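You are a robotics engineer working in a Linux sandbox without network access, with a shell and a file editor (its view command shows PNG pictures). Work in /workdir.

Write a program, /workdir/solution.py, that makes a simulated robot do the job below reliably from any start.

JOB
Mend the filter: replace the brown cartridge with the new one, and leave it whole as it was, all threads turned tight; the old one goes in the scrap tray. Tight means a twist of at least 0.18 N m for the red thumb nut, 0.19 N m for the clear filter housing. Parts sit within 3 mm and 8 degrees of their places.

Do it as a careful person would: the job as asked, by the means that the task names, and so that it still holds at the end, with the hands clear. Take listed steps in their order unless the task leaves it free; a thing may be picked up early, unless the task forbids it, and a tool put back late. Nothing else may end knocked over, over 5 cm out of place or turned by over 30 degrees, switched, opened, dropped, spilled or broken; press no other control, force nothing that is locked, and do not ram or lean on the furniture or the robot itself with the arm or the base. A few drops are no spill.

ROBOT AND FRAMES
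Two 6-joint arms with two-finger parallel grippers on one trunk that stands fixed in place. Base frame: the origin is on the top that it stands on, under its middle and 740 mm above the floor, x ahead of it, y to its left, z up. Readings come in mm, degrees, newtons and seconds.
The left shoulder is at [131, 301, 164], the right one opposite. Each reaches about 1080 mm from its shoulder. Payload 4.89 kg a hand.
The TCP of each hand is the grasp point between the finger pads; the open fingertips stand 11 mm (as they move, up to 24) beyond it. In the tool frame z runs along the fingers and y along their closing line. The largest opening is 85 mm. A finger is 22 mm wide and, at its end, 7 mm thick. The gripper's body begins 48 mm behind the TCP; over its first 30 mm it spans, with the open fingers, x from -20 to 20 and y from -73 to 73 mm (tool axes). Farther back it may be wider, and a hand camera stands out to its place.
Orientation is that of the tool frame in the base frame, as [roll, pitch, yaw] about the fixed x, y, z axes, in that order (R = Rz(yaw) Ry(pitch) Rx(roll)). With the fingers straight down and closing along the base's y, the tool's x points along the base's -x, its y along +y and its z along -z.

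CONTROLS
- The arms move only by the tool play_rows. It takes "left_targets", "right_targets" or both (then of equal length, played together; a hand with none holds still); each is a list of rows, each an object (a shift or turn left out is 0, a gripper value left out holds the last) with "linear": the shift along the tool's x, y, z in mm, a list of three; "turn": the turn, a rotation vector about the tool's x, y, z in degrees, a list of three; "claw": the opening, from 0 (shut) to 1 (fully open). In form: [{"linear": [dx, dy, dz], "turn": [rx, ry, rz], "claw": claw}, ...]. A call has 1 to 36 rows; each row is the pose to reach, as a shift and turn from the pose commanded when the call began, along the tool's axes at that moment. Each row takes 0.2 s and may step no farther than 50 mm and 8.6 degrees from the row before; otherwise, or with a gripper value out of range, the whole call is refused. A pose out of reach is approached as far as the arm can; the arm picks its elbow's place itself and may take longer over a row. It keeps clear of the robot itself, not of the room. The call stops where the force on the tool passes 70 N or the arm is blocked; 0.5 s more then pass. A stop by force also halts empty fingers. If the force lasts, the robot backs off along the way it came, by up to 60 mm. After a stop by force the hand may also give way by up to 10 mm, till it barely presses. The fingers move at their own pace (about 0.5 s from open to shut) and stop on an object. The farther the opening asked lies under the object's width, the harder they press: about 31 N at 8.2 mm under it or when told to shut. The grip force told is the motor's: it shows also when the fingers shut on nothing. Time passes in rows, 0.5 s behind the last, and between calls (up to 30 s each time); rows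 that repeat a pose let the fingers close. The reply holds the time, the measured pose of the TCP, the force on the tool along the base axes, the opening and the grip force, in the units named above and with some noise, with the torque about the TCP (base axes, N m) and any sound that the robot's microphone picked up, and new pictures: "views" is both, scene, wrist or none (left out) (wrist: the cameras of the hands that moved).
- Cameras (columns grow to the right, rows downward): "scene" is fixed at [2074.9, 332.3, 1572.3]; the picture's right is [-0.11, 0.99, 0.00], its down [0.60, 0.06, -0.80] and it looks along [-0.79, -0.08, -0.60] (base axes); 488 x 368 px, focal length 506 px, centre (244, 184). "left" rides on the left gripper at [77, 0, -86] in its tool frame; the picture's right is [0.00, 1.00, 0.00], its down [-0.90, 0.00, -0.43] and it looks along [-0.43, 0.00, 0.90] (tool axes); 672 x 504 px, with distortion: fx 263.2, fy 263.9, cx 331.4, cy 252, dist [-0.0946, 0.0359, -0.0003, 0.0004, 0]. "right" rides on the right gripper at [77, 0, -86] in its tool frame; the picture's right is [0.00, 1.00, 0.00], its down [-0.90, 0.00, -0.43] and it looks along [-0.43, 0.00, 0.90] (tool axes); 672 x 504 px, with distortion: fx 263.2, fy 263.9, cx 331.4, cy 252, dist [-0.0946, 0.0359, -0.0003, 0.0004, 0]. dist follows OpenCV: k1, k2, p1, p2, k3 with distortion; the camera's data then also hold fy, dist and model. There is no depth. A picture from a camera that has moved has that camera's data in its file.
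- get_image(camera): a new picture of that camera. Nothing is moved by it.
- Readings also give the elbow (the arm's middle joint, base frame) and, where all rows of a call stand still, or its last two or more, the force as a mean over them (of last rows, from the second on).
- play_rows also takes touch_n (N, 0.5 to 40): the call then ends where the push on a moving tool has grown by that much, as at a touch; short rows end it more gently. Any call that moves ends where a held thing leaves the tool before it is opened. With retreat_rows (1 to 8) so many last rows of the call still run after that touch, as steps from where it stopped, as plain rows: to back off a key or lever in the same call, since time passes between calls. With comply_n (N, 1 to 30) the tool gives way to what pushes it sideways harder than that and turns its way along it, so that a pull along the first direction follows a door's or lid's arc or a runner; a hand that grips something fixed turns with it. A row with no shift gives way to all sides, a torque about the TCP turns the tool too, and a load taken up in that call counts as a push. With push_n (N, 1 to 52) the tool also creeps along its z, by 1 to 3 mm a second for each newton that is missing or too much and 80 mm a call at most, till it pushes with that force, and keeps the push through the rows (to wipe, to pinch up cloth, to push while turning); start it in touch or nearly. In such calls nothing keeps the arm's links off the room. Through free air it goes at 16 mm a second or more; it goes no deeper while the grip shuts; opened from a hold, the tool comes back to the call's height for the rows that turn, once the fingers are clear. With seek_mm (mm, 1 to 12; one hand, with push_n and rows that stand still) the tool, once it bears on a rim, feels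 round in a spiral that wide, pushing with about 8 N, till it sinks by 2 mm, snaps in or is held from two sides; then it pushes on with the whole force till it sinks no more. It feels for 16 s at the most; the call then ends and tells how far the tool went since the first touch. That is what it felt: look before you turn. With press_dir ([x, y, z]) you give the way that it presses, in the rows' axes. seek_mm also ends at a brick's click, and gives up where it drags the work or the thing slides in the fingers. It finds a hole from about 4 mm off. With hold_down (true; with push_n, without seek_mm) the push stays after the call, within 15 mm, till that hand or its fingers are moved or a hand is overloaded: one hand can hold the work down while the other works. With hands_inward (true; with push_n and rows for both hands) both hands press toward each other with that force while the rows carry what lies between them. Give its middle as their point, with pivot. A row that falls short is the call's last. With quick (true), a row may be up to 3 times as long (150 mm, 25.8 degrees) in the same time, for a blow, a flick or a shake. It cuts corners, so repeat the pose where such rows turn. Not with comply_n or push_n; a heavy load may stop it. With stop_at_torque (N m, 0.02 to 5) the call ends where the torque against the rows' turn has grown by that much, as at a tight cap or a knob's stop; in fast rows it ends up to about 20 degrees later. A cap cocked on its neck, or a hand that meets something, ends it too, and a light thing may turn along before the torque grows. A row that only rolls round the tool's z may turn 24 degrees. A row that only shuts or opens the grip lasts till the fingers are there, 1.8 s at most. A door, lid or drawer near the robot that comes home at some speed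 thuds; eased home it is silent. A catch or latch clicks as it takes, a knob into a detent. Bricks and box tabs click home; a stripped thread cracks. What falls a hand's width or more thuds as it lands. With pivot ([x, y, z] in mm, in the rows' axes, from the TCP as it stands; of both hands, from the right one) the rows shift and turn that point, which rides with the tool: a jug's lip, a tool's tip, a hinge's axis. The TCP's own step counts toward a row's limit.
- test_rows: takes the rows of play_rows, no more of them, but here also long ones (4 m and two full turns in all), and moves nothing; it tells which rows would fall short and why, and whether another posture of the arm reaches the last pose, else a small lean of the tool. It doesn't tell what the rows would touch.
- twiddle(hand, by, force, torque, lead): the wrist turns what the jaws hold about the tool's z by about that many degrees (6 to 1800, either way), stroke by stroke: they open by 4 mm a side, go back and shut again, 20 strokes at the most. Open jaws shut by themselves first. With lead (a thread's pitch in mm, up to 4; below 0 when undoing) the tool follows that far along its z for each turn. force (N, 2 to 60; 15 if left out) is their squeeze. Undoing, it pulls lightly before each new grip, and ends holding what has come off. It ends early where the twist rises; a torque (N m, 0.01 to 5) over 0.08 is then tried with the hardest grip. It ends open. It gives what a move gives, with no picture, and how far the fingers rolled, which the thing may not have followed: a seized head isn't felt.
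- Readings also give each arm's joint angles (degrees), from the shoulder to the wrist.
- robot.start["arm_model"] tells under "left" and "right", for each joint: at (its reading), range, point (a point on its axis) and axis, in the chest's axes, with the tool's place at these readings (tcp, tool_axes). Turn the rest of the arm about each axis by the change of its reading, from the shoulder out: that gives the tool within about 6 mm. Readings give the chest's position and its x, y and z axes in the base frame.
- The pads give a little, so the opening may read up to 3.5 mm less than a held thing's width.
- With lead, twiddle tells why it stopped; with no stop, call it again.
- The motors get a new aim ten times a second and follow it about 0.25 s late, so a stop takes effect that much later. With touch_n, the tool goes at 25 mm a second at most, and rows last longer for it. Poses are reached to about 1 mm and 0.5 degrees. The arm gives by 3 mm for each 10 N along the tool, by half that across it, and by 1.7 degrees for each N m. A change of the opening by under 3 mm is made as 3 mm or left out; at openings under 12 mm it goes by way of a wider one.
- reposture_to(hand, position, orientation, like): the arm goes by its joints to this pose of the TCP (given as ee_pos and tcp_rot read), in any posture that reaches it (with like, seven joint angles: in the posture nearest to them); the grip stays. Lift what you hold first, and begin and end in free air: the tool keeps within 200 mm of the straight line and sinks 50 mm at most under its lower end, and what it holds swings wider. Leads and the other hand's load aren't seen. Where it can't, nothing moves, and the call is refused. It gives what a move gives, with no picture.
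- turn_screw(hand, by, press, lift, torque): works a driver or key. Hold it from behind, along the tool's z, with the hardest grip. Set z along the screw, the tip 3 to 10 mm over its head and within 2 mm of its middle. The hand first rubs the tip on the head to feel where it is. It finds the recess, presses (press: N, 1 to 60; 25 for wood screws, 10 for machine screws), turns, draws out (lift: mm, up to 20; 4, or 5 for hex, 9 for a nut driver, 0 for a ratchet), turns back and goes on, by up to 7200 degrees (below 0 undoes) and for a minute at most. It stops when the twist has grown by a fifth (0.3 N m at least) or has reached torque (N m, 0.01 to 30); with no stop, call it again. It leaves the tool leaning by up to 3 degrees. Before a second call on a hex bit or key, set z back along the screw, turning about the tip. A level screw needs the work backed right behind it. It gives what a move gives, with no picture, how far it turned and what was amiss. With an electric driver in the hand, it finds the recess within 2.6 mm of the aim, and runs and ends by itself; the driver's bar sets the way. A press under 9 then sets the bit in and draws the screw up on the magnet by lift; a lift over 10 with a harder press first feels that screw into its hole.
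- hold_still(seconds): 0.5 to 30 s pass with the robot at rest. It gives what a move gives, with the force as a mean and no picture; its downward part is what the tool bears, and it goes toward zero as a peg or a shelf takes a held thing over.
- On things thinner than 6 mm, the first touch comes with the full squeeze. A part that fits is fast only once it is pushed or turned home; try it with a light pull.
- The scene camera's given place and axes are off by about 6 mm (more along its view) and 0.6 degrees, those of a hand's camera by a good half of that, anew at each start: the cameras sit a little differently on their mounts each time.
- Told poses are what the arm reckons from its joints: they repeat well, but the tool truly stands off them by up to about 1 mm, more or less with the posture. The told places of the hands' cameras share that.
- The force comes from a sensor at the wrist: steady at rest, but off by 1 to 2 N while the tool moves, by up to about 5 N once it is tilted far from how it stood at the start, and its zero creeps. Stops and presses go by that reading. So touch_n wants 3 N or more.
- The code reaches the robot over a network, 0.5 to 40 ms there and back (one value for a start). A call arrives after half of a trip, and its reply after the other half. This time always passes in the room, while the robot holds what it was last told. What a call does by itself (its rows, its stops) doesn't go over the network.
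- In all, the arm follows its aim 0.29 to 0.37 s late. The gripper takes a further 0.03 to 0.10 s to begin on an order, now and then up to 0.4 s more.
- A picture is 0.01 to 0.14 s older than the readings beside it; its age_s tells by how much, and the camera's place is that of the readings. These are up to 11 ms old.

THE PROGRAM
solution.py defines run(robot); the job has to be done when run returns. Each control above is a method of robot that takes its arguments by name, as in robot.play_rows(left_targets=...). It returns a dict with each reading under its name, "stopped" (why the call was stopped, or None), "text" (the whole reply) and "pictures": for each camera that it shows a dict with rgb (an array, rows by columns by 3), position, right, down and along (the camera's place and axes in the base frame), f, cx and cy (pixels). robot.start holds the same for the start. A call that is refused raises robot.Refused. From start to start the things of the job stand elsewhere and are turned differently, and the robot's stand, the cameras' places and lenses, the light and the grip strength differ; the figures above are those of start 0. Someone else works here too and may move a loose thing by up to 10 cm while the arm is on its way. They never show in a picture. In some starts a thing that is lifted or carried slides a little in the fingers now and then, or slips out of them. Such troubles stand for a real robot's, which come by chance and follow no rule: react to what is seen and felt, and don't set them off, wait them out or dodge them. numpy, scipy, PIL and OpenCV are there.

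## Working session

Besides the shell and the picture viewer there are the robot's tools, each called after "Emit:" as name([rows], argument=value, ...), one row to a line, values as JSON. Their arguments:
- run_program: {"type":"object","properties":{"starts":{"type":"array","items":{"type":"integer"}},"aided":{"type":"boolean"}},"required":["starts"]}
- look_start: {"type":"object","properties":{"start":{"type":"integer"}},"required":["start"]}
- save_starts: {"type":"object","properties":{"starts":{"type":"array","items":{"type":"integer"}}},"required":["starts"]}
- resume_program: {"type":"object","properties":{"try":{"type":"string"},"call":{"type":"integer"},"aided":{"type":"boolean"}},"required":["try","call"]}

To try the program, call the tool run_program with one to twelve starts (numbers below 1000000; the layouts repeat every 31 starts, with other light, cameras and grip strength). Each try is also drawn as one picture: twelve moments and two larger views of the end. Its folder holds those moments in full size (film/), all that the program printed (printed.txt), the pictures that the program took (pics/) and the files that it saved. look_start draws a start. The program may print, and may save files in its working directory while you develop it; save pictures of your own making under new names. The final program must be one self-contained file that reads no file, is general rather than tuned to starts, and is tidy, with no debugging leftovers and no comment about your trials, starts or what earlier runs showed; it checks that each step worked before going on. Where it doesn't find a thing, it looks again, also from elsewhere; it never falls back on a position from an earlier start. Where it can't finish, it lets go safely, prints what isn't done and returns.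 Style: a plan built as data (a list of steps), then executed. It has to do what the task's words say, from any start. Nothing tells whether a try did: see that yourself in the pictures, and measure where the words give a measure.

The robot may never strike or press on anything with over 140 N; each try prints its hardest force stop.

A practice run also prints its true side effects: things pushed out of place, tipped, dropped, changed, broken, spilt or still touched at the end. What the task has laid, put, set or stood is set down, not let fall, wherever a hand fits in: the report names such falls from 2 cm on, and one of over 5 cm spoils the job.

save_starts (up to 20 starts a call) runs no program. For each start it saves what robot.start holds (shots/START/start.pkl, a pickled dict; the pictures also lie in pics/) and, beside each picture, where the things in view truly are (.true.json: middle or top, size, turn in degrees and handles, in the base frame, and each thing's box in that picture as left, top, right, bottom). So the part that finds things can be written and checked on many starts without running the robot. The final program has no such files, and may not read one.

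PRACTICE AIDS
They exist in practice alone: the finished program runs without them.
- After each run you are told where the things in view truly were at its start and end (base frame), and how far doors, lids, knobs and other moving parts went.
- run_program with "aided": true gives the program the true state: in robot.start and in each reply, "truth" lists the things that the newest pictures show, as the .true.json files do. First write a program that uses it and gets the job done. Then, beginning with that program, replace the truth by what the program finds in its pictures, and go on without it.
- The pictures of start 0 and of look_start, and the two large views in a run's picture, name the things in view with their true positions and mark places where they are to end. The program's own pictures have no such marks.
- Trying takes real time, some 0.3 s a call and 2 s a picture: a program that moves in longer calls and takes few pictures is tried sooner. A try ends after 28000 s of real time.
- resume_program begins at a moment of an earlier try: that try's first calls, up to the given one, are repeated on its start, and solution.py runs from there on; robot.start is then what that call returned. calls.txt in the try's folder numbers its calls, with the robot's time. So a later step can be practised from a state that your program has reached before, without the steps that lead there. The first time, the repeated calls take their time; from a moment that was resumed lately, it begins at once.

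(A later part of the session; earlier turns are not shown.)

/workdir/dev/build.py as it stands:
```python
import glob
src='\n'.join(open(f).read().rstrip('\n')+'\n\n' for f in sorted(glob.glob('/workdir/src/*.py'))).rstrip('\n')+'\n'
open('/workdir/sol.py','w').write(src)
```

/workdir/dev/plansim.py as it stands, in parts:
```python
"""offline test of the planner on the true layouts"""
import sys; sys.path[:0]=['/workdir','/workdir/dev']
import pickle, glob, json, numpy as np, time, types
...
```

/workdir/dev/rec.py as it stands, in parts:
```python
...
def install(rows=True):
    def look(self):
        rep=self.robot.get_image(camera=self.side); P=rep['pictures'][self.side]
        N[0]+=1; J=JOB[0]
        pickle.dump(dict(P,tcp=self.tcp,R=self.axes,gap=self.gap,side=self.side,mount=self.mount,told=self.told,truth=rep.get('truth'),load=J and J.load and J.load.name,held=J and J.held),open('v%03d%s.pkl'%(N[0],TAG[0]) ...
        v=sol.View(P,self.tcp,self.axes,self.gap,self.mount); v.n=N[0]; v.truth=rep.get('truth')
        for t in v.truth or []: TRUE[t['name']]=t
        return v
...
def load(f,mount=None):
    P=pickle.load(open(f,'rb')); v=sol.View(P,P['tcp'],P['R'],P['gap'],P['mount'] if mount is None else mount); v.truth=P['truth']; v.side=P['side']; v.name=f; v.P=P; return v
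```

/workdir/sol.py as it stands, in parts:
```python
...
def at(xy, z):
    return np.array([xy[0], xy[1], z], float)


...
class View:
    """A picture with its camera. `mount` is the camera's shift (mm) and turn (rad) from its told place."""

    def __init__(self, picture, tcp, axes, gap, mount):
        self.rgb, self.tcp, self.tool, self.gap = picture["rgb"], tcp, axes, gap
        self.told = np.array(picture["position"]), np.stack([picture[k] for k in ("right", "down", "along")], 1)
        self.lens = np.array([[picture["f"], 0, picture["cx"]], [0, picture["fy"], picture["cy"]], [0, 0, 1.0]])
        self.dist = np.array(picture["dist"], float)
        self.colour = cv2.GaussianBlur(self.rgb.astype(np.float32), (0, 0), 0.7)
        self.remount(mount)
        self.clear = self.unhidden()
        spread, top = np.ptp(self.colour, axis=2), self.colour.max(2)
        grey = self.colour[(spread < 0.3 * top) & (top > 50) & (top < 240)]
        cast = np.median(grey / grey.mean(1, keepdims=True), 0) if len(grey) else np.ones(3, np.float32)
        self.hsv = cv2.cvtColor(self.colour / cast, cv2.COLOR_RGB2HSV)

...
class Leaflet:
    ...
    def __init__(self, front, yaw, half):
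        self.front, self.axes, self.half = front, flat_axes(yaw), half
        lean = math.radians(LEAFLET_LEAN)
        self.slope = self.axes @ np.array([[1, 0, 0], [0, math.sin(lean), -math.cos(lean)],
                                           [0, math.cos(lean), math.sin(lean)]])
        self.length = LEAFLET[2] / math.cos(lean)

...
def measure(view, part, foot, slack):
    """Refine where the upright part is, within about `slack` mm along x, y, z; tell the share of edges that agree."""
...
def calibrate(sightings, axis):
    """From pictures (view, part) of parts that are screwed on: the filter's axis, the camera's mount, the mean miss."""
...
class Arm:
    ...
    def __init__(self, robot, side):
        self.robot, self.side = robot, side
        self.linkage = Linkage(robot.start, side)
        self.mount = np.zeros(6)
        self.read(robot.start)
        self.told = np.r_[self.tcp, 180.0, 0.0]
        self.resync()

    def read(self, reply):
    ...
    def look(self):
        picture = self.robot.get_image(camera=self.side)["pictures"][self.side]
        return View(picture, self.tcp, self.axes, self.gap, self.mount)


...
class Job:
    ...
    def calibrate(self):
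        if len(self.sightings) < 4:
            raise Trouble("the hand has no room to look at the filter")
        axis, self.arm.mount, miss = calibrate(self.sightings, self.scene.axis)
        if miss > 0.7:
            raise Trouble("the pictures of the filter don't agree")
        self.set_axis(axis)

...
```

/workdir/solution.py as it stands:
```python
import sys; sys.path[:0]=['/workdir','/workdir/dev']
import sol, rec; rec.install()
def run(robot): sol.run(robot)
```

```bash
cd /workdir; grep -v '^        \. t[0-9]\{1,2\} ' runs/016_start3/printed.txt | cut -c1-200 | head -130
```

```text
    candidates (v1,v3,v4,v6) housing (250,0) 600 26 2.50 -> (([230.  -12.5  26. ],1.31))  TRUE ([226.0, -14.0, 107.0], 0, 45.0)
    find_turn (v1,v3,v4,v6) [230.  -12.5   0. ] -> 46 
    find_tray (v1,v3,v4,v6) [230.  -12.5   0. ] 500 -> ([490.  177.5   0. ],70) 
    candidates (v1,v3,v4,v6) new [230.  -12.5   0. ] 400 0 1.60 -> (([324.4 -71.7   0. ],3.97),([156.4   3.5   0. ],0.20),([335.6 -25.3   0. ],0.16),([236.4 -20.5   0. ],0.14)) [4s] TRUE ([323.0, -72.
Done: look round
    arrange -> (9.42,[ 458.7 -282.6  588.3  180.5    0. ]) [4s]
    arrange -> (30.89,[448.7 256.2 587.9 175.7   0. ]) [4s]
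Done: choose the working arm
    candidates (v13) housing [230.  -12.5   0. ] 25 26 None 1.00 -> (([228.  -13.5  26. ],0.78))  TRUE ([226.0, -14.0, 107.0], 0, 45.0)
    measure v13 housing [228.  -13.5  26. ] (5,5,2) -> ([230.  -13.4  32.7],0.93)  TRUE ([226.0, -14.0, 107.0], 0, 45.0)
    candidates (v14) housing [230.  -12.5   0. ] 25 26 None 1.00 -> (([229.  -13.5  26. ],0.80))  TRUE ([226.0, -14.0, 107.0], 0, 45.0)
    measure v14 housing [229.  -13.5  26. ] (5,5,2) -> ([228.6 -13.1  30.7],0.83)  TRUE ([226.0, -14.0, 107.0], 0, 45.0)
    candidates (v15) housing [230.  -12.5   0. ] 25 26 None 1.00 -> (([228.  -14.5  26. ],0.79))  TRUE ([226.0, -14.0, 107.0], 0, 45.0)
    measure v15 housing [228.  -14.5  26. ] (5,5,2) -> ([225.9 -14.2  33.3],0.99)  TRUE ([226.0, -14.0, 107.0], 0, 45.0)
    candidates (v16) housing [230.  -12.5   0. ] 25 26 None 1.00 -> (([230.  -13.5  26. ],0.66))  TRUE ([226.0, -14.0, 107.0], 0, 45.0)
    measure v16 housing [230.  -13.5  26. ] (5,5,2) -> ([225.6 -13.5  32.6],0.98)  TRUE ([226.0, -14.0, 107.0], 0, 45.0)
    candidates (v17) housing [230.  -12.5   0. ] 25 26 None 1.00 -> (([228.  -11.5  26. ],0.79))  TRUE ([226.0, -14.0, 107.0], 0, 45.0)
    measure v17 housing [228.  -11.5  26. ] (5,5,2) -> ([227.9 -12.5  32.1],0.98)  TRUE ([226.0, -14.0, 107.0], 0, 45.0)
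    candidates (v18) housing [230.  -12.5   0. ] 25 26 None 1.00 -> (([227.  -11.5  26. ],0.62))  TRUE ([226.0, -14.0, 107.0], 0, 45.0)
    measure v18 housing [227.  -11.5  26. ] (5,5,2) -> ([227.6 -15.5  32.6],0.95)  TRUE ([226.0, -14.0, 107.0], 0, 45.0)
    candidates (v19) housing [230.  -12.5   0. ] 25 26 None 1.00 -> (([226.  -13.5  26. ],0.56))  TRUE ([226.0, -14.0, 107.0], 0, 45.0)
    measure v19 housing [226.  -13.5  26. ] (5,5,2) -> ([230.1 -13.5  33. ],0.95)  TRUE ([226.0, -14.0, 107.0], 0, 45.0)
    calibrate ((v13,housing),(v14,housing),(v15,housing),(v16,housing)) [230.  -12.5   0. ] -> ([227.9 -13.7   0. ],[-1.  -1.1  6.8 -0.   0.   0. ],0.30) 
    find_turn (v13,v14,v15,v16) [227.9 -13.7   0. ] -> 46 
    find_tray (v13,v14,v15,v16) [227.9 -13.7   0. ] 500 -> ([482.9 156.3   0. ],65) 
    candidates (v13,v14,v15,v16) new [227.9 -13.7   0. ] 400 0 1.60 -> (([325.5 -71.3   0. ],3.33)) [4s] TRUE ([323.0, -72.0, 20.0], 0, 74.0)
Done: measure the filter
        . t100 [227.9 -13.7 196.  270.    0. ] at [227.1 -13.9 196.3] f [-0.6 -0.4 -0.8] tz 0.00 gap 54.1 sq 0 
        . t103 [227.9 -13.7 195.5  90.    0. ] at [228.1 -14.1 195.7] f [-0.1 -0.4 -0.5] tz 0.00 gap 54.1 sq 0 
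        . t104 [227.9 -13.7 195.5  90.    0. ] at [227.1 -13.8 195.7] f [-2.7 -0.5 -0.1] tz -0.01 gap 39.6 sq 26 
        . t109 [227.9 -13.7 197.5 270.    0. ] at [226.8 -14.2 197.3] f [-3.3 -0.2 -1.1] tz -0.04 gap 39.6 sq 26 
        . t110 [227.9 -13.7 197.5 270.    0. ] at [227.8 -14.1 198.3] f [-1.  -0.4 -1. ] tz 0.00 gap 54.1 sq 0 
        . t114 [227.9 -13.7 197.   90.    0. ] at [228.2 -13.9 197.4] f [ 0.  -0.4 -0.8] tz 0.00 gap 54.1 sq 0 
        . t116 [227.9 -13.7 197.   90.    0. ] at [227.  -13.9 197.6] f [-3.1 -0.4 -0.1] tz -0.02 gap 39.6 sq 26 
        . t121 [227.9 -13.7 199.  270.    0. ] at [226.9 -13.9 199.1] f [-4.  -0.9 -0.1] tz -0.04 gap 39.6 sq 26 
        . t122 [227.9 -13.7 201.5 270.    0. ] at [226.9 -13.9 199.1] f [-2.9  0.8 -7.4] tz -0.05 gap 39.6 sq 25 
        . t124 [227.9 -13.7 201.5 270.    0. ] at [226.9 -13.9 199.1] f [-0.  -0.5 -0.9] tz 0.00 gap 54.1 sq 0 
        . t127 [227.9 -13.7 198.5  90.    0. ] at [228.1 -14.  199.4] f [ 0.1 -0.2 -0.6] tz -0.01 gap 54.1 sq 0 
        . t129 [227.9 -13.7 198.5  90.    0. ] at [227.1 -13.8 199.3] f [-3.1 -0.4  0.2] tz -0.04 gap 39.6 sq 26 
        . t134 [227.9 -13.7 200.5 270.    0. ] at [227.  -14.2 201. ] f [-3.5 -1.6 -0.2] tz -0.05 gap 39.6 sq 26 
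        . t135 [227.9 -13.7 203.  270.    0. ] at [227.  -14.2 201. ] f [-2.7 -0.6 -5.3] tz -0.05 gap 39.6 sq 25 
        . t137 [227.9 -13.7 203.  270.    0. ] at [226.9 -14.2 201. ] f [ 0.1 -1.1 -0.8] tz -0.02 gap 54.1 sq 0 
        . t140 [227.9 -13.7 200.   90.    0. ] at [228.2 -14.1 200.3] f [ 0.3 -0.2 -0.5] tz 0.00 gap 54.1 sq 0 
        . t142 [227.9 -13.7 200.   90.    0. ] at [227.1 -14.1 200.4] f [-2.2 -0.5  0.1] tz -0.02 gap 39.6 sq 25 
        . t147 [227.9 -13.7 202.  270.    0. ] at [227.5 -14.1 201.7] f [ 0.   0.  -0.3] tz -0.01 gap 39.6 sq 26 
        . t148 [227.9 -13.7 204.5 270.    0. ] at [227.5 -14.2 204.4] f [-0.3 -0.3 -1.5] tz -0.01 gap 39.6 sq 26 
        . t152 [227.9 -13.7 338.  270.    0. ] at [227.4 -14.4 338.5] f [-0.2 -0.2 -1.8] tz 0.00 gap 39.6 sq 26 
    spot (distance,distance,distance,distance) housing -> [167.9 146.3   0. ] 
        . t155 [167.9 146.3 338.  290.    0. ] at [167.8 145.7 338.2] f [ 0.6 -0.7 -1.9] tz -0.01 gap 39.6 sq 26 
        . t157 [167.9 146.3 268.  290.    0. ] at [167.3 146.3 268.6] f [ 0.2 -0.4 -1. ] tz 0.00 gap 39.6 sq 26 
    measure v20 housing [167.7 146.1 100.6] (3,3,2) -> ([167.8 146.6  99.7],0.51)  TRUE ([166.0, 146.0, 181.0], 0, -115.0)
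  held housing [-0.4 -0.3  0.9]
        . t159 [167.8 145.8 178.9 290.    0. ] at [167.9 146.  179.6] f [ 0.3  0.  -1.2] tz -0.01 gap 39.6 sq 25 
        . t161 [167.8 145.8 164.9 290.    0. ] at [167.6 146.  168.4] f [ 0.4 -0.6  0. ] tz 0.00 gap 39.6 sq 25 touch=4 STOP stopped in row 5 (right hand): the force on the tool changed by as muc
        . t162 [167.6 146.  168.4 289.9   0.1] at [167.6 146.  168.3] f [ 0.1 -0.4 -0.4] tz -0.01 gap 58.0 sq 0 
        . t164 [167.9 146.3 268.  289.9   0. ] at [168.3 145.8 268.2] f [ 0.2 -0.1 -0.7] tz -0.01 gap 58.0 sq 0 
Done: unscrew the housing and set it aside
        . t166 [227.9 -13.7 196.5 270.    0. ] at [228.5 -13.7 195.1] f [-0.1 -0.6 -0.6] tz -0.01 gap 69.9 sq 0 
        . t167 [227.9 -13.7 196.5 270.    0. ] at [228.2 -13.8 195.5] f [ 0.4 -0.3 -0.5] tz 0.00 gap 69.9 sq 0 
        . t168 [227.9 -13.7 166.5 270.    0. ] at [227.6 -13.3 166.2] f [ 0.1 -0.8 -0.2] tz 0.00 gap 69.9 sq 0 
        . t175 [227.9 -13.7 166.5  90.    0. ] at [228.1 -13.3 166.6] f [ 0.3 -0.5 -0.2] tz -0.01 gap 69.9 sq 0 
        . t176 [227.9 -13.7 196.5  90.    0. ] at [227.9 -13.5 196.7] f [ 0.2 -0.2 -0.6] tz -0.02 gap 69.9 sq 0 
    candidates (v13) housing [227.9 -13.7   0. ] 25 26 None 1.00 -> (([228.9 -13.7  26. ],0.78))  TRUE ([167.0, 145.0, 81.0], 0, -115.0)
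    measure v13 housing [228.9 -13.7  26. ] (5,5,2) -> ([228.  -13.7  26.2],0.92)  TRUE ([167.0, 145.0, 81.0], 0, -115.0)
    candidates (v14) housing [227.9 -13.7   0. ] 25 26 None 1.00 -> (([227.9 -14.7  26. ],0.78))  TRUE ([167.0, 145.0, 81.0], 0, -115.0)
    measure v14 housing [227.9 -14.7  26. ] (5,5,2) -> ([227.8 -13.4  24.1],0.83)  TRUE ([167.0, 145.0, 81.0], 0, -115.0)
    candidates (v15) housing [227.9 -13.7   0. ] 25 26 None 1.00 -> (([227.9 -13.7  26. ],0.79))  TRUE ([167.0, 145.0, 81.0], 0, -115.0)
    measure v15 housing [227.9 -13.7  26. ] (5,5,2) -> ([228.  -13.8  26.7],1.00)  TRUE ([167.0, 145.0, 81.0], 0, -115.0)
    candidates (v16) housing [227.9 -13.7   0. ] 25 26 None 1.00 -> (([227.9 -13.7  26. ],0.72))  TRUE ([167.0, 145.0, 81.0], 0, -115.0)
    measure v16 housing [227.9 -13.7  26. ] (5,5,2) -> ([227.6 -13.6  26. ],0.98)  TRUE ([167.0, 145.0, 81.0], 0, -115.0)
    candidates (v17) housing [227.9 -13.7   0. ] 25 26 None 1.00 -> (([227.9 -13.7  26. ],0.78))  TRUE ([167.0, 145.0, 81.0], 0, -115.0)
    measure v17 housing [227.9 -13.7  26. ] (5,5,2) -> ([227.9 -13.4  25.4],0.98)  TRUE ([167.0, 145.0, 81.0], 0, -115.0)
    candidates (v18) housing [227.9 -13.7   0. ] 25 26 None 1.00 -> (([227.9 -12.7  26. ],0.73))  TRUE ([167.0, 145.0, 81.0], 0, -115.0)
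    measure v18 housing [227.9 -12.7  26. ] (5,5,2) -> ([227.7 -13.5  26.1],0.95)  TRUE ([167.0, 145.0, 81.0], 0, -115.0)
    candidates (v19) housing [227.9 -13.7   0. ] 25 26 None 1.00 -> (([225.9 -13.7  26. ],0.72))  TRUE ([167.0, 145.0, 81.0], 0, -115.0)
    measure v19 housing [225.9 -13.7  26. ] (5,5,2) -> ([228.  -13.5  26.4],1.00)  TRUE ([167.0, 145.0, 81.0], 0, -115.0)
    candidates (v21) nut [227.9 -13.7   0. ] 25 138 None 1.00 -> (([227.9 -13.7 138. ],0.72))  TRUE ([226.0, -14.0, 145.0], 0, 45.0)
    measure v21 nut [227.9 -13.7 138. ] (5,5,2) -> ([227.6 -11.1 134.8],1.00)  TRUE ([226.0, -14.0, 145.0], 0, 45.0)
    candidates (v22) nut [227.9 -13.7   0. ] 25 138 None 1.00 -> (([227.9 -13.7 138. ],0.70))  TRUE ([226.0, -14.0, 145.0], 0, 45.0)
    measure v22 nut [227.9 -13.7 138. ] (5,5,2) -> ([227.6 -10.7 135.4],1.00)  TRUE ([226.0, -14.0, 145.0], 0, 45.0)
    candidates (v23) nut [227.9 -13.7   0. ] 25 138 None 1.00 -> (([227.9 -13.7 138. ],0.69))  TRUE ([226.0, -14.0, 145.0], 0, 45.0)
    measure v23 nut [227.9 -13.7 138. ] (5,5,2) -> ([227.8 -17.  134. ],0.95)  TRUE ([226.0, -14.0, 145.0], 0, 45.0)
    candidates (v24) nut [227.9 -13.7   0. ] 25 138 None 1.00 -> (([227.9 -13.7 138. ],0.65))  TRUE ([226.0, -14.0, 145.0], 0, 45.0)
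    measure v24 nut [227.9 -13.7 138. ] (5,5,2) -> ([227.9 -17.  133.8],0.99)  TRUE ([226.0, -14.0, 145.0], 0, 45.0)
    calibrate ((v13,housing),(v14,housing),(v15,housing),(v16,housing)) [227.9 -13.7   0. ] -> ([227.8 -13.7   0. ],[-1.2 -2.6  6.  -0.   0.  -0. ],0.40) 
Done: measure the nut
        . t182 [227.8 -13.7 199.5 180.    0. ] at [228.  -13.4 199.3] f [-0.2 -0.5 -0.9] tz 0.00 gap 48.8 sq 0 
        . t185 [227.8 -13.7 164.5 180.    0. ] at [228.1 -13.7 164.7] f [ 0.2 -0.3 -0.5] tz 0.00 gap 48.8 sq 0 touch=8 
        . t186 [227.8 -13.7 164.5 180.    0. ] at [228.1 -13.7 164.9] f [ 0.2 -0.4 -0.3] tz -0.01 gap 48.8 sq 0 
        . t187 [227.8 -13.7 164.5 180.    0. ] at [228.1 -13.9 165. ] f [ 0.1 -0.9  0.2] tz 0.01 gap 31.5 sq 26 
        . t192 [227.8 -13.7 165.6 360.    0. ] at [225.9 -14.  165.7] f [-6.7 -0.2  0.9] tz -0.05 gap 31.5 sq 26 
        . t193 [227.8 -13.7 165.6 360.    0. ] at [225.9 -14.  165.7] f [-0.5  0.2 -0.8] tz -0.01 gap 45.5 sq 0 
        . t197 [227.8 -13.7 165.1 180.    0. ] at [228.  -14.  165.2] f [-0.1 -0.5 -0.7] tz 0.00 gap 45.5 sq 0 
        . t199 [227.8 -13.7 165.1 180.    0. ] at [228.  -14.  165.4] f [-0.1 -0.5 -0.6] tz -0.01 gap 31.5 sq 26 
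        . t204 [227.8 -13.7 166.2 360.    0. ] at [226.2 -14.  166.3] f [-5.9  0.2  0.3] tz -0.04 gap 31.3 sq 25 
        . t205 [227.8 -13.7 166.2 360.    0. ] at [226.2 -14.  166.3] f [ 0.2  0.2 -0.5] tz 0.00 gap 45.5 sq 0 
        . t209 [227.8 -13.7 165.8 180.    0. ] at [228.  -14.2 165.9] f [ 0.1  0.1 -0.6] tz -0.01 gap 45.5 sq 0 
        . t210 [227.8 -13.7 165.8 180.    0. ] at [228.  -14.1 166. ] f [ 0.1  0.2 -0.3] tz -0.01 gap 31.3 sq 26 
        . t215 [227.8 -13.7 166.9 360.    0. ] at [226.2 -14.  166.7] f [-6.7  0.5  0.9] tz -0.03 gap 31.3 sq 26 
        . t216 [227.8 -13.7 166.9 360.    0. ] at [226.2 -14.  166.6] f [-0.3 -0.1 -0.2] tz -0.01 gap 45.3 sq 0 
        . t220 [227.8 -13.7 166.4 180.    0. ] at [228.1 -13.9 166.4] f [-0.4 -0.2 -0.6] tz -0.01 gap 45.3 sq 0 
        . t222 [227.8 -13.7 166.4 180.    0. ] at [228.1 -13.9 166.5] f [-0.3  0.1 -0.2] tz -0.01 gap 31.3 sq 26 
        . t227 [227.8 -13.7 167.5 360.    0. ] at [226.1 -14.  167. ] f [-5.9 -0.3  0.3] tz -0.04 gap 31.3 sq 26 
        . t228 [227.8 -13.7 167.5 360.    0. ] at [226.1 -14.1 167. ] f [ 0.5 -0.3 -0.9] tz -0.02 gap 45.3 sq 0 
        . t232 [227.8 -13.7 167.  180.    0. ] at [227.9 -14.2 166.8] f [ 0.  -0.1 -0.3] tz -0.01 gap 45.3 sq 0 
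        . t234 [227.8 -13.7 167.  180.    0. ] at [227.9 -14.1 167. ] f [-0.2  0.2 -0.1] tz 0.00 gap 31.3 sq 26 
        . t239 [227.8 -13.7 168.1 360.    0. ] at [226.1 -14.  167.7] f [-6.1  0.2 -1.2] tz -0.04 gap 31.3 sq 26 
        . t240 [227.8 -13.7 168.1 360.    0. ] at [226.1 -14.  167.6] f [ 0.1 -0.2 -1.1] tz -0.01 gap 45.3 sq 0 
        . t244 [227.8 -13.7 167.6 180.    0. ] at [228.  -14.1 167.5] f [-0.2 -0.3 -0.8] tz 0.00 gap 45.3 sq 0 
        . t245 [227.8 -13.7 167.6 180.    0. ] at [228.  -14.1 167.7] f [-0.1 -0.1 -0.3] tz 0.01 gap 31.3 sq 26 
        . t250 [227.8 -13.7 168.8 360.    0. ] at [226.2 -14.  168.3] f [-6.  -0.1  1. ] tz -0.04 gap 31.3 sq 25 
        . t252 [227.8 -13.7 168.8 360.    0. ] at [226.2 -14.  168.2] f [ 0.1  0.1 -0.5] tz -0.01 gap 45.3 sq 0 
        . t255 [227.8 -13.7 168.2 180.    0. ] at [228.3 -14.  168.5] f [-0.3 -0.2 -0.7] tz 0.00 gap 45.3 sq 0 
        . t257 [227.8 -13.7 168.2 180.    0. ] at [228.3 -14.  168.6] f [-0.2 -0.1 -0.5] tz 0.01 gap 31.3 sq 26 
        . t262 [227.8 -13.7 169.4 360.    0. ] at [225.8 -14.1 169.1] f [-6.7 -0.8  0.8] tz -0.04 gap 31.3 sq 25 
        . t264 [227.8 -13.7 169.4 360.    0. ] at [225.8 -14.1 169.1] f [-0.2 -0.3 -0.4] tz -0.01 gap 45.3 sq 0 
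        . t267 [227.8 -13.7 168.9 180.    0. ] at [227.9 -14.1 168.6] f [-0.4 -0.3 -0.5] tz -0.01 gap 45.3 sq 0 
        . t269 [227.8 -13.7 168.9 180.    0. ] at [227.9 -14.  168.8] f [-0.3 -0.2 -0.4] tz -0.01 gap 31.3 sq 26 
        . t274 [227.8 -13.7 170.  360.    0. ] at [226.3 -14.3 169.9] f [-6.7 -0.8  0.3] tz -0.05 gap 31.3 sq 25 
        . t275 [227.8 -13.7 170.  360.    0. ] at [226.3 -14.3 169.9] f [-0.  -0.3 -0.7] tz -0.02 gap 45.3 sq 0 
        . t279 [227.8 -13.7 169.5 180.    0. ] at [227.8 -14.  169.6] f [ 0.2 -0.3 -1. ] tz -0.03 gap 45.3 sq 0 
        . t281 [227.8 -13.7 169.5 180.    0. ] at [227.9 -13.9 169.8] f [ 0.1 -0.1 -1. ] tz -0.01 gap 31.3 sq 25 
        . t286 [227.8 -13.7 170.6 360.    0. ] at [226.7 -14.2 170.3] f [-3.2 -0.3 -0.3] tz -0.04 gap 30.8 sq 25 
        . t287 [227.8 -13.7 173.1 360.    0. ] at [226.7 -14.2 170.3] f [-2.1  1.4 -8. ] tz 0.01 gap 30.8 sq 24 
        . t289 [227.8 -13.7 173.1 360.    0. ] at [226.7 -14.2 170.3] f [-0.1 -0.2 -1.1] tz -0.02 gap 44.9 sq 0 
        . t292 [227.8 -13.7 170.1 180.    0. ] at [227.8 -14.  170.6] f [-0.2  0.1 -0.6] tz -0.01 gap 44.9 sq 0 
        . t293 [227.8 -13.7 170.1 180.    0. ] at [227.9 -14.1 170.7] f [-0.1 -0.1 -0.1] tz 0.01 gap 30.8 sq 26 
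        . t298 [227.8 -13.7 171.2 360.    0. ] at [226.2 -13.9 171.3] f [-6.7 -0.3  1.4] tz 0.01 gap 30.4 sq 26 
        . t300 [227.8 -13.7 173.8 360.    0. ] at [226.2 -14.  171.3] f [-5.9  0.6 -4.3] tz 0.02 gap 30.4 sq 26 
        . t301 [227.8 -13.7 196.5 360.    0. ] at [227.5 -14.2 196.9] f [-0.1 -0.1 -1. ] tz -0.02 gap 0.0 sq 21 STOP stopped in row 4 (right hand): the held thing left the tool; the comma
```

```bash
cd /workdir; ls -l --time-style=full-iso runs/016_start3/*.pkl runs/016_start3/printed.txt runs/016_start3/film.png runs/016_start3/solution.py| awk '{print $7,$9}' | cut -c1-8,19- | tr '\n' ' '; cat > /tmp/t10.py <<'E'
import pickle,glob,numpy as np
np.set_printoptions(precision=2,suppress=True,linewidth=200)
from scipy.spatial.transform import Rotation
for f in sorted(glob.glob('runs/016_start3/v*.pkl'))[11:]:
    P=pickle.load(open(f,'rb')); A=np.stack([P[k] for k in ('right','down','along')],1)
    print(f[-8:],P['side'],(P['position']-P['tcp'])@P['R'],Rotation.from_matrix(P['R'].T@A).as_rotvec(degrees=True),P['age_s'])
E
python3 /tmp/t10.py; uptime
```

```text
00:00:00 runs/016_start3/film.png 10:27:56 runs/016_start3/printed.txt 10:18:32 runs/016_start3/solution.py 10:18:41 runs/016_start3/v001.pkl 10:18:45 runs/016_start3/v002.pkl 10:18:50 runs/016_start3/v003.pkl 10:18:56 runs/016_start3/v004.pkl 10:19:01 runs/016_start3/v005.pkl 10:19:06 runs/016_start3/v006.pkl 10:19:12 runs/016_start3/v007.pkl 10:19:16 runs/016_start3/v008.pkl 10:19:21 runs/016_start3/v009.pkl 10:19:27 runs/016_start3/v010.pkl 10:19:32 runs/016_start3/v011.pkl 10:19:37 runs/016_start3/v012.pkl 10:20:30 runs/016_start3/v013.pkl 10:20:38 runs/016_start3/v014.pkl 10:20:46 runs/016_start3/v015.pkl 10:20:50 runs/016_start3/v016.pkl 10:20:58 runs/016_start3/v017.pkl 10:21:03 runs/016_start3/v018.pkl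 10:21:09 runs/016_start3/v019.pkl 10:23:16 runs/016_start3/v020.pkl 10:23:31 runs/016_start3/v021.pkl 10:23:34 runs/016_start3/v022.pkl 10:23:42 runs/016_start3/v023.pkl 10:23:46 runs/016_start3/v024.pkl 10:27:24 runs/016_start3/v025.pkl 10:27:39 runs/016_start3/v026.pkl v012.pkl right [ 76.93   0.6  -87.29] [-19.92 -20.03  88.39] 0.041
v013.pkl right [ 77.4   -0.17 -86.4 ] [-20.   -19.97  88.42] 0.023
v014.pkl right [ 76.88  -0.57 -86.92] [-19.94 -19.96  88.39] 0.03
v015.pkl right [ 75.95   0.28 -86.77] [-19.95 -20.07  88.32] 0.04
v016.pkl right [ 76.05   0.33 -86.77] [-20.   -19.99  88.32] 0.039
v017.pkl right [ 76.88  -0.81 -87.02] [-19.97 -19.98  88.35] 0.023
v018.pkl right [ 76.4  -0.7 -86.8] [-19.95 -19.91  88.41] 0.037
v019.pkl right [ 77.85  -0.3  -86.71] [-20.01 -20.04  88.39] 0.042
v020.pkl right [ 77.03  -0.72 -86.66] [-20.   -19.98  88.31] 0.042
v021.pkl right [ 76.51  -0.67 -87.01] [-19.95 -20.02  88.36] 0.043
v022.pkl right [ 76.5   -0.63 -87.  ] [-19.96 -19.99  88.36] 0.022
v023.pkl right [ 77.2    0.85 -86.4 ] [-19.97 -20.03  88.35] 0.033
v024.pkl right [ 77.3    1.   -87.03] [-20.05 -20.05  88.34] 0.022
v025.pkl right [ 77.81  -0.11 -86.73] [-20.   -20.01  88.38] 0.027
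v026.pkl right [ 77.64  -0.03 -87.  ] [-20.05 -19.96  88.39] 0.028
 10:29:44 up  2:35,  0 users,  load average: 0.07, 0.14, 0.62
```

```bash
cd /workdir
python3 - <<'E'
s=open('/workdir/src/b1_view.py').read()
s=s.replace('def __init__(self, picture, tcp, axes, gap, mount):','def __init__(self, picture, tcp, axes, gap, eye, mount):')
s=s.replace('np.array(picture["position"]), np.stack','tcp + axes @ eye, np.stack')
s=s.replace('''"""A picture with its camera. `mount` is the camera's shift (mm) and turn (rad) from its told place."""''','''"""A hand's picture. `eye` is the camera's told place on the tool, `mount` its shift and turn (rad) from there."""''')
open('/workdir/src/b1_view.py','w').write(s)
s=open('/workdir/src/d_arm.py').read()
s=s.replace('''        self.told = np.r_[self.tcp, 180.0, 0.0]
''','''        self.eye = (robot.start["pictures"][side]["position"] - self.tcp) @ self.axes
        self.told = np.r_[self.tcp, 180.0, 0.0]
''')
s=s.replace('''        picture = self.robot.get_image(camera=self.side)["pictures"][self.side]
        return View(picture, self.tcp, self.axes, self.gap, self.mount)''','''        reply = self.robot.get_image(camera=self.side)
        self.read(reply)
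        return View(reply["pictures"][self.side], self.tcp, self.axes, self.gap, self.eye, self.mount)''')
open('/workdir/src/d_arm.py','w').write(s)
s=open('/workdir/dev/rec.py').read()
s=s.replace("P=rep['pictures'][self.side]\n","P=rep['pictures'][self.side]; self.read(rep)\n").replace("mount=self.mount,","mount=self.mount,eye=self.eye,").replace("self.gap,self.mount); v.n","self.gap,self.eye,self.mount); v.n").replace("P['gap'],P['mount'] if","P['gap'],P.get('eye',np.array([77,0,-86.])),P['mount'] if")
open('/workdir/dev/rec.py','w').write(s)
E
python3 dev/build.py; python3 - <<'E'
import pickle
d=pickle.load(open('/workdir/shots/3/start.pkl','rb')); print(list(d['pictures']),type(d['pictures']['left']['position']))
E
cat > /tmp/t6.py <<'E'
import sys; sys.path[:0]=['/workdir','/workdir/dev']
import pickle, glob, numpy as np, cv2, rec, time, sol, dataclasses
from sol import *
np.set_printoptions(precision=2,suppress=True,linewidth=200)
z=np.zeros(6)
for d in sorted(glob.glob('runs/015_*')):
    V=[rec.load(f) for f in sorted(glob.glob(d+'/v*c.pkl'))]
    if not V: continue
    F=np.array([t for v in V for t in v.truth if 'housing' in t['name']][0]['centre'][:2])
    p,m,miss=calibrate([(v,HOUSING) for v in V],at(F+[3,-2],0)); print(d[-2:],p[:2]-F,m[:3],np.degrees(m[3:]),round(miss,3))
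V=[rec.load(f'runs/016_start3/v{i:03d}.pkl',z) for i in (13,14,15,16,17,18,19,21,22,23,24)]
for r,f in ((15.8,14),(15.5,14),(15.3,14),(15.1,14),(15.3,13),(15.5,13),(15.5,12.5)):
    N=dataclasses.replace(NUT,radius=r,face=f)
    p,m,miss=calibrate([(v,HOUSING) for v in V[:7]]+[(v,N) for v in V[7:]],at((228,-13),0)); print(r,f,p,m[:3],np.degrees(m[3:]),round(miss,3),[measure(v,N,at(p,138),(3,3,0))[0][:2]-p[:2] for v in V[7:]])
E
python3 /tmp/t6.py | sed 's/array//g'
```

```text
['scene', 'right', 'left'] <class 'numpy.ndarray'>
62 [-0.71  0.44] [-0.43  3.65  0.71] [-0.28  0.09 -0.28] 0.192
66 [0.09 0.1 ] [-0.27  0.97 -3.12] [-0.28  0.25  0.25] 0.227
70 [ 0.88 -0.08] [ 0.53  2.43 -4.71] [ 0.22  0.03 -0.21] 0.334
80 [0.73 0.02] [ 1.49  0.1  -2.5 ] [ 0.45 -0.11  0.37] 0.25
81 [-0.61  0.29] [-0.52 -0.42  2.41] [ 0.37  0.25 -0.24] 0.255
86 [ 0.29 -0.3 ] [2.83 2.97 0.99] [0.27 0.03 0.29] 0.203
88 [-0.53 -0.23] [3.91 1.4  3.31] [ 0.05 -0.02 -0.15] 0.206
90 [-0.42 -0.14] [ 0.75 -0.08 -2.24] [ 0.09 -0.   -0.07] 0.21
15.8 14 [227.03 -13.96   0.  ] [-1.13 -1.84  5.51] [-0.29  0.37 -0.03] 0.407 [([-0.03,  0.12]), ([0.  , 0.32]), ([-0.08,  0.5 ]), ([-0.07, -0.69])]
15.5 14 [227.01 -13.99   0.  ] [-1.12 -1.79  5.9 ] [-0.28  0.37 -0.03] 0.33 [([-0.03,  0.01]), ([-0.02,  0.17]), ([-0.08,  0.3 ]), ([-0.02, -0.5 ])]
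15.3 14 [227.01 -14.     0.  ] [-1.11 -1.69  6.24] [-0.25  0.36 -0.03] 0.298 [([-0.03, -0.01]), ([-0.03,  0.1 ]), ([-0.07,  0.14]), ([-0.02, -0.39])]
15.1 14 [227.02 -14.01   0.  ] [-1.09 -1.58  6.61] [-0.22  0.36 -0.04] 0.293 [([-0.04,  0.01]), ([-0.04,  0.06]), ([-0.09,  0.12]), ([-0.02, -0.3 ])]
15.3 13 [227.04 -14.04   0.  ] [-1.09 -2.21  6.96] [-0.36  0.36 -0.02] 0.324 [([-0.07,  0.11]), ([-0.07,  0.14]), ([-0.06,  0.19]), ([-0.05, -0.31])]
15.5 13 [227.03 -14.03   0.  ] [-1.1  -2.36  6.52] [-0.4   0.36 -0.02] 0.319 [([-0.06,  0.09]), ([-0.06,  0.18]), ([-0.06,  0.14]), ([-0.04, -0.4 ])]
15.5 12.5 [227.04 -14.05   0.  ] [-1.09 -2.58  6.93] [-0.44  0.36 -0.02] 0.336 [([-0.07,  0.15]), ([-0.08,  0.2 ]), ([-0.05,  0.16]), ([-0.05, -0.34])]
```

```bash
cd /workdir && wc -l src/*.py && cat src/0_head.py src/a_geom.py
```

```text
   63 src/0_head.py
   53 src/a_geom.py
  103 src/b1_view.py
  227 src/b2_find.py
  133 src/c_room.py
   82 src/d_arm.py
  143 src/e_scene.py
  335 src/f_job.py
   33 src/g_plan.py
 1172 total
"""Mend the water filter: take it apart, swap the cartridge, and screw it together again.

Lengths are in mm, angles in degrees. A hand's pose is [x, y, z, yaw, tilt], see tool_axes.
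"""
import itertools
import math
from dataclasses import dataclass

import cv2
import numpy as np
from scipy.ndimage import gaussian_filter1d
from scipy.optimize import least_squares
from scipy.spatial.transform import Rotation


class Trouble(Exception):
    """A step did not work out."""


@dataclass(frozen=True)
class Part:
    """A round part. Heights are taken from its underside."""
    name: str
    colour: str
    radius: float
    face: float             # height of its round top face
    wall: float             # height at which the wall under that face begins
    height: float
    bore: float             # radius of the hole in its face, or 0
    seat: float             # where its underside is when it is on the filter, over the table
    width: float            # between the fingers
    grip: float             # height of the TCP that holds it from straight above
    tilt: float = 0.0       # lean of the hand, for parts that sit too low on the rod for the palm
    pitch: float = 0.0      # of its thread
    thread: float = 0.0     # how far over its seat it rests before it is turned
    tight: float = 0.0      # the twist asked for, N m

    @property
    def opening(self):
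        return self.width + 18

    @property
    def held(self):
        """The middle of its underside in the frame of the tool that holds it."""
        return tool_axes(0, self.tilt).T @ (-self.grip * UP) + [0, 0, 10 if self.tilt else 0]


HOUSING = Part("clear housing", "blue", 31.7, 141, 137, 161, 0, 26, 39.5, 168, pitch=3, thread=6, tight=0.19)
NUT = Part("red thumb nut", "red", 15.8, 14, 0, 14, 4.2, 138, 31, 26.5, pitch=1.25, thread=7, tight=0.18)
DISC = Part("teal disc", "teal", 24, 11, 0, 11, 7.5, 127, 47, 24.5)
CARBON = Part("carbon block", "black", 24, 38, 0, 38, 7.5, 89, 47, 36)
SPACER = Part("blue spacer", "blue", 25, 11, 0, 11, 7.5, 78, 49, 25.5)
OLD = Part("brown cartridge", "brown", 24, 40, 0, 40, 7.5, 38, 47, 28, tilt=30)
NEW = Part("new cartridge", "white", 24, 40, 0, 40, 7.5, 38, 47, 28, tilt=30)

OPEN = 85.0                          # the widest opening of the fingers
ROD_TOP = 150.0
PLATE = (77.0, 53.0, 26.0)           # the filter's base: half length, half width, height
INLET = (-49.0, 62.0, 14.0)          # in the base's own frame
TAP = ((60.0, 34.0), (126.0, 54.0), 120.0)   # foot, mouth, height
TRAY = (75.0, 60.0, 35.0)            # half length, half width, height
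LEAFLET = (420.0, 193.0, 265.0)      # width, depth of its foot, height
LEAFLET_LEAN = 26.8
# --------------------------------------------------------------------------- geometry

UP = np.array([0.0, 0.0, 1.0])


def unit(v):
    v = np.asarray(v, float)
    return v / np.maximum(np.linalg.norm(v, axis=-1, keepdims=True), 1e-9)


def heading(deg):
    return np.array([math.cos(math.radians(deg)), math.sin(math.radians(deg)), 0.0])


def wrap(deg):
    return (deg + 180.0) % 360.0 - 180.0


def at(xy, z):
    return np.array([xy[0], xy[1], z], float)


def apart(a, b):
    return math.hypot(a[0] - b[0], a[1] - b[1])


def tool_axes(yaw, tilt):
    """Tool frame(s): the camera's side faces `yaw`, the fingers lean by `tilt` toward it."""
    yaw, tilt = np.broadcast_arrays(np.radians(yaw), np.radians(tilt))
    c, s, ct, st = np.cos(yaw), np.sin(yaw), np.cos(tilt), np.sin(tilt)
    return np.stack([np.stack([c * ct, s * ct, st], -1), np.stack([s, -c, 0 * c], -1),
                     np.stack([c * st, s * st, -ct], -1)], -1)


def pose(point, yaw, tilt=0.0, held=(0.0, 0.0, 0.0)):
    """The pose [x, y, z, yaw, tilt] that brings the tool's point `held` to `point`."""
    return np.r_[np.asarray(point, float) - tool_axes(yaw, tilt) @ np.asarray(held, float), yaw, tilt]


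def raised(p, dz):
    return p + [0.0, 0.0, dz, 0.0, 0.0]


def between(a, b, mm, deg):
    """Poses from a to b, both included, in steps of at most `mm` and `deg`."""
    d = b - a
    n = max(1, math.ceil(np.linalg.norm(d[:3]) / mm), math.ceil(math.hypot(d[3], d[4]) / deg))
    return a + np.linspace(0, 1, n + 1)[:, None] * d


def fingertip(gap):
    """How far the fingertips stand beyond the TCP at this opening."""
    return math.sqrt(57.15 ** 2 - (gap / 2 - 4.6) ** 2) - 32.8
```

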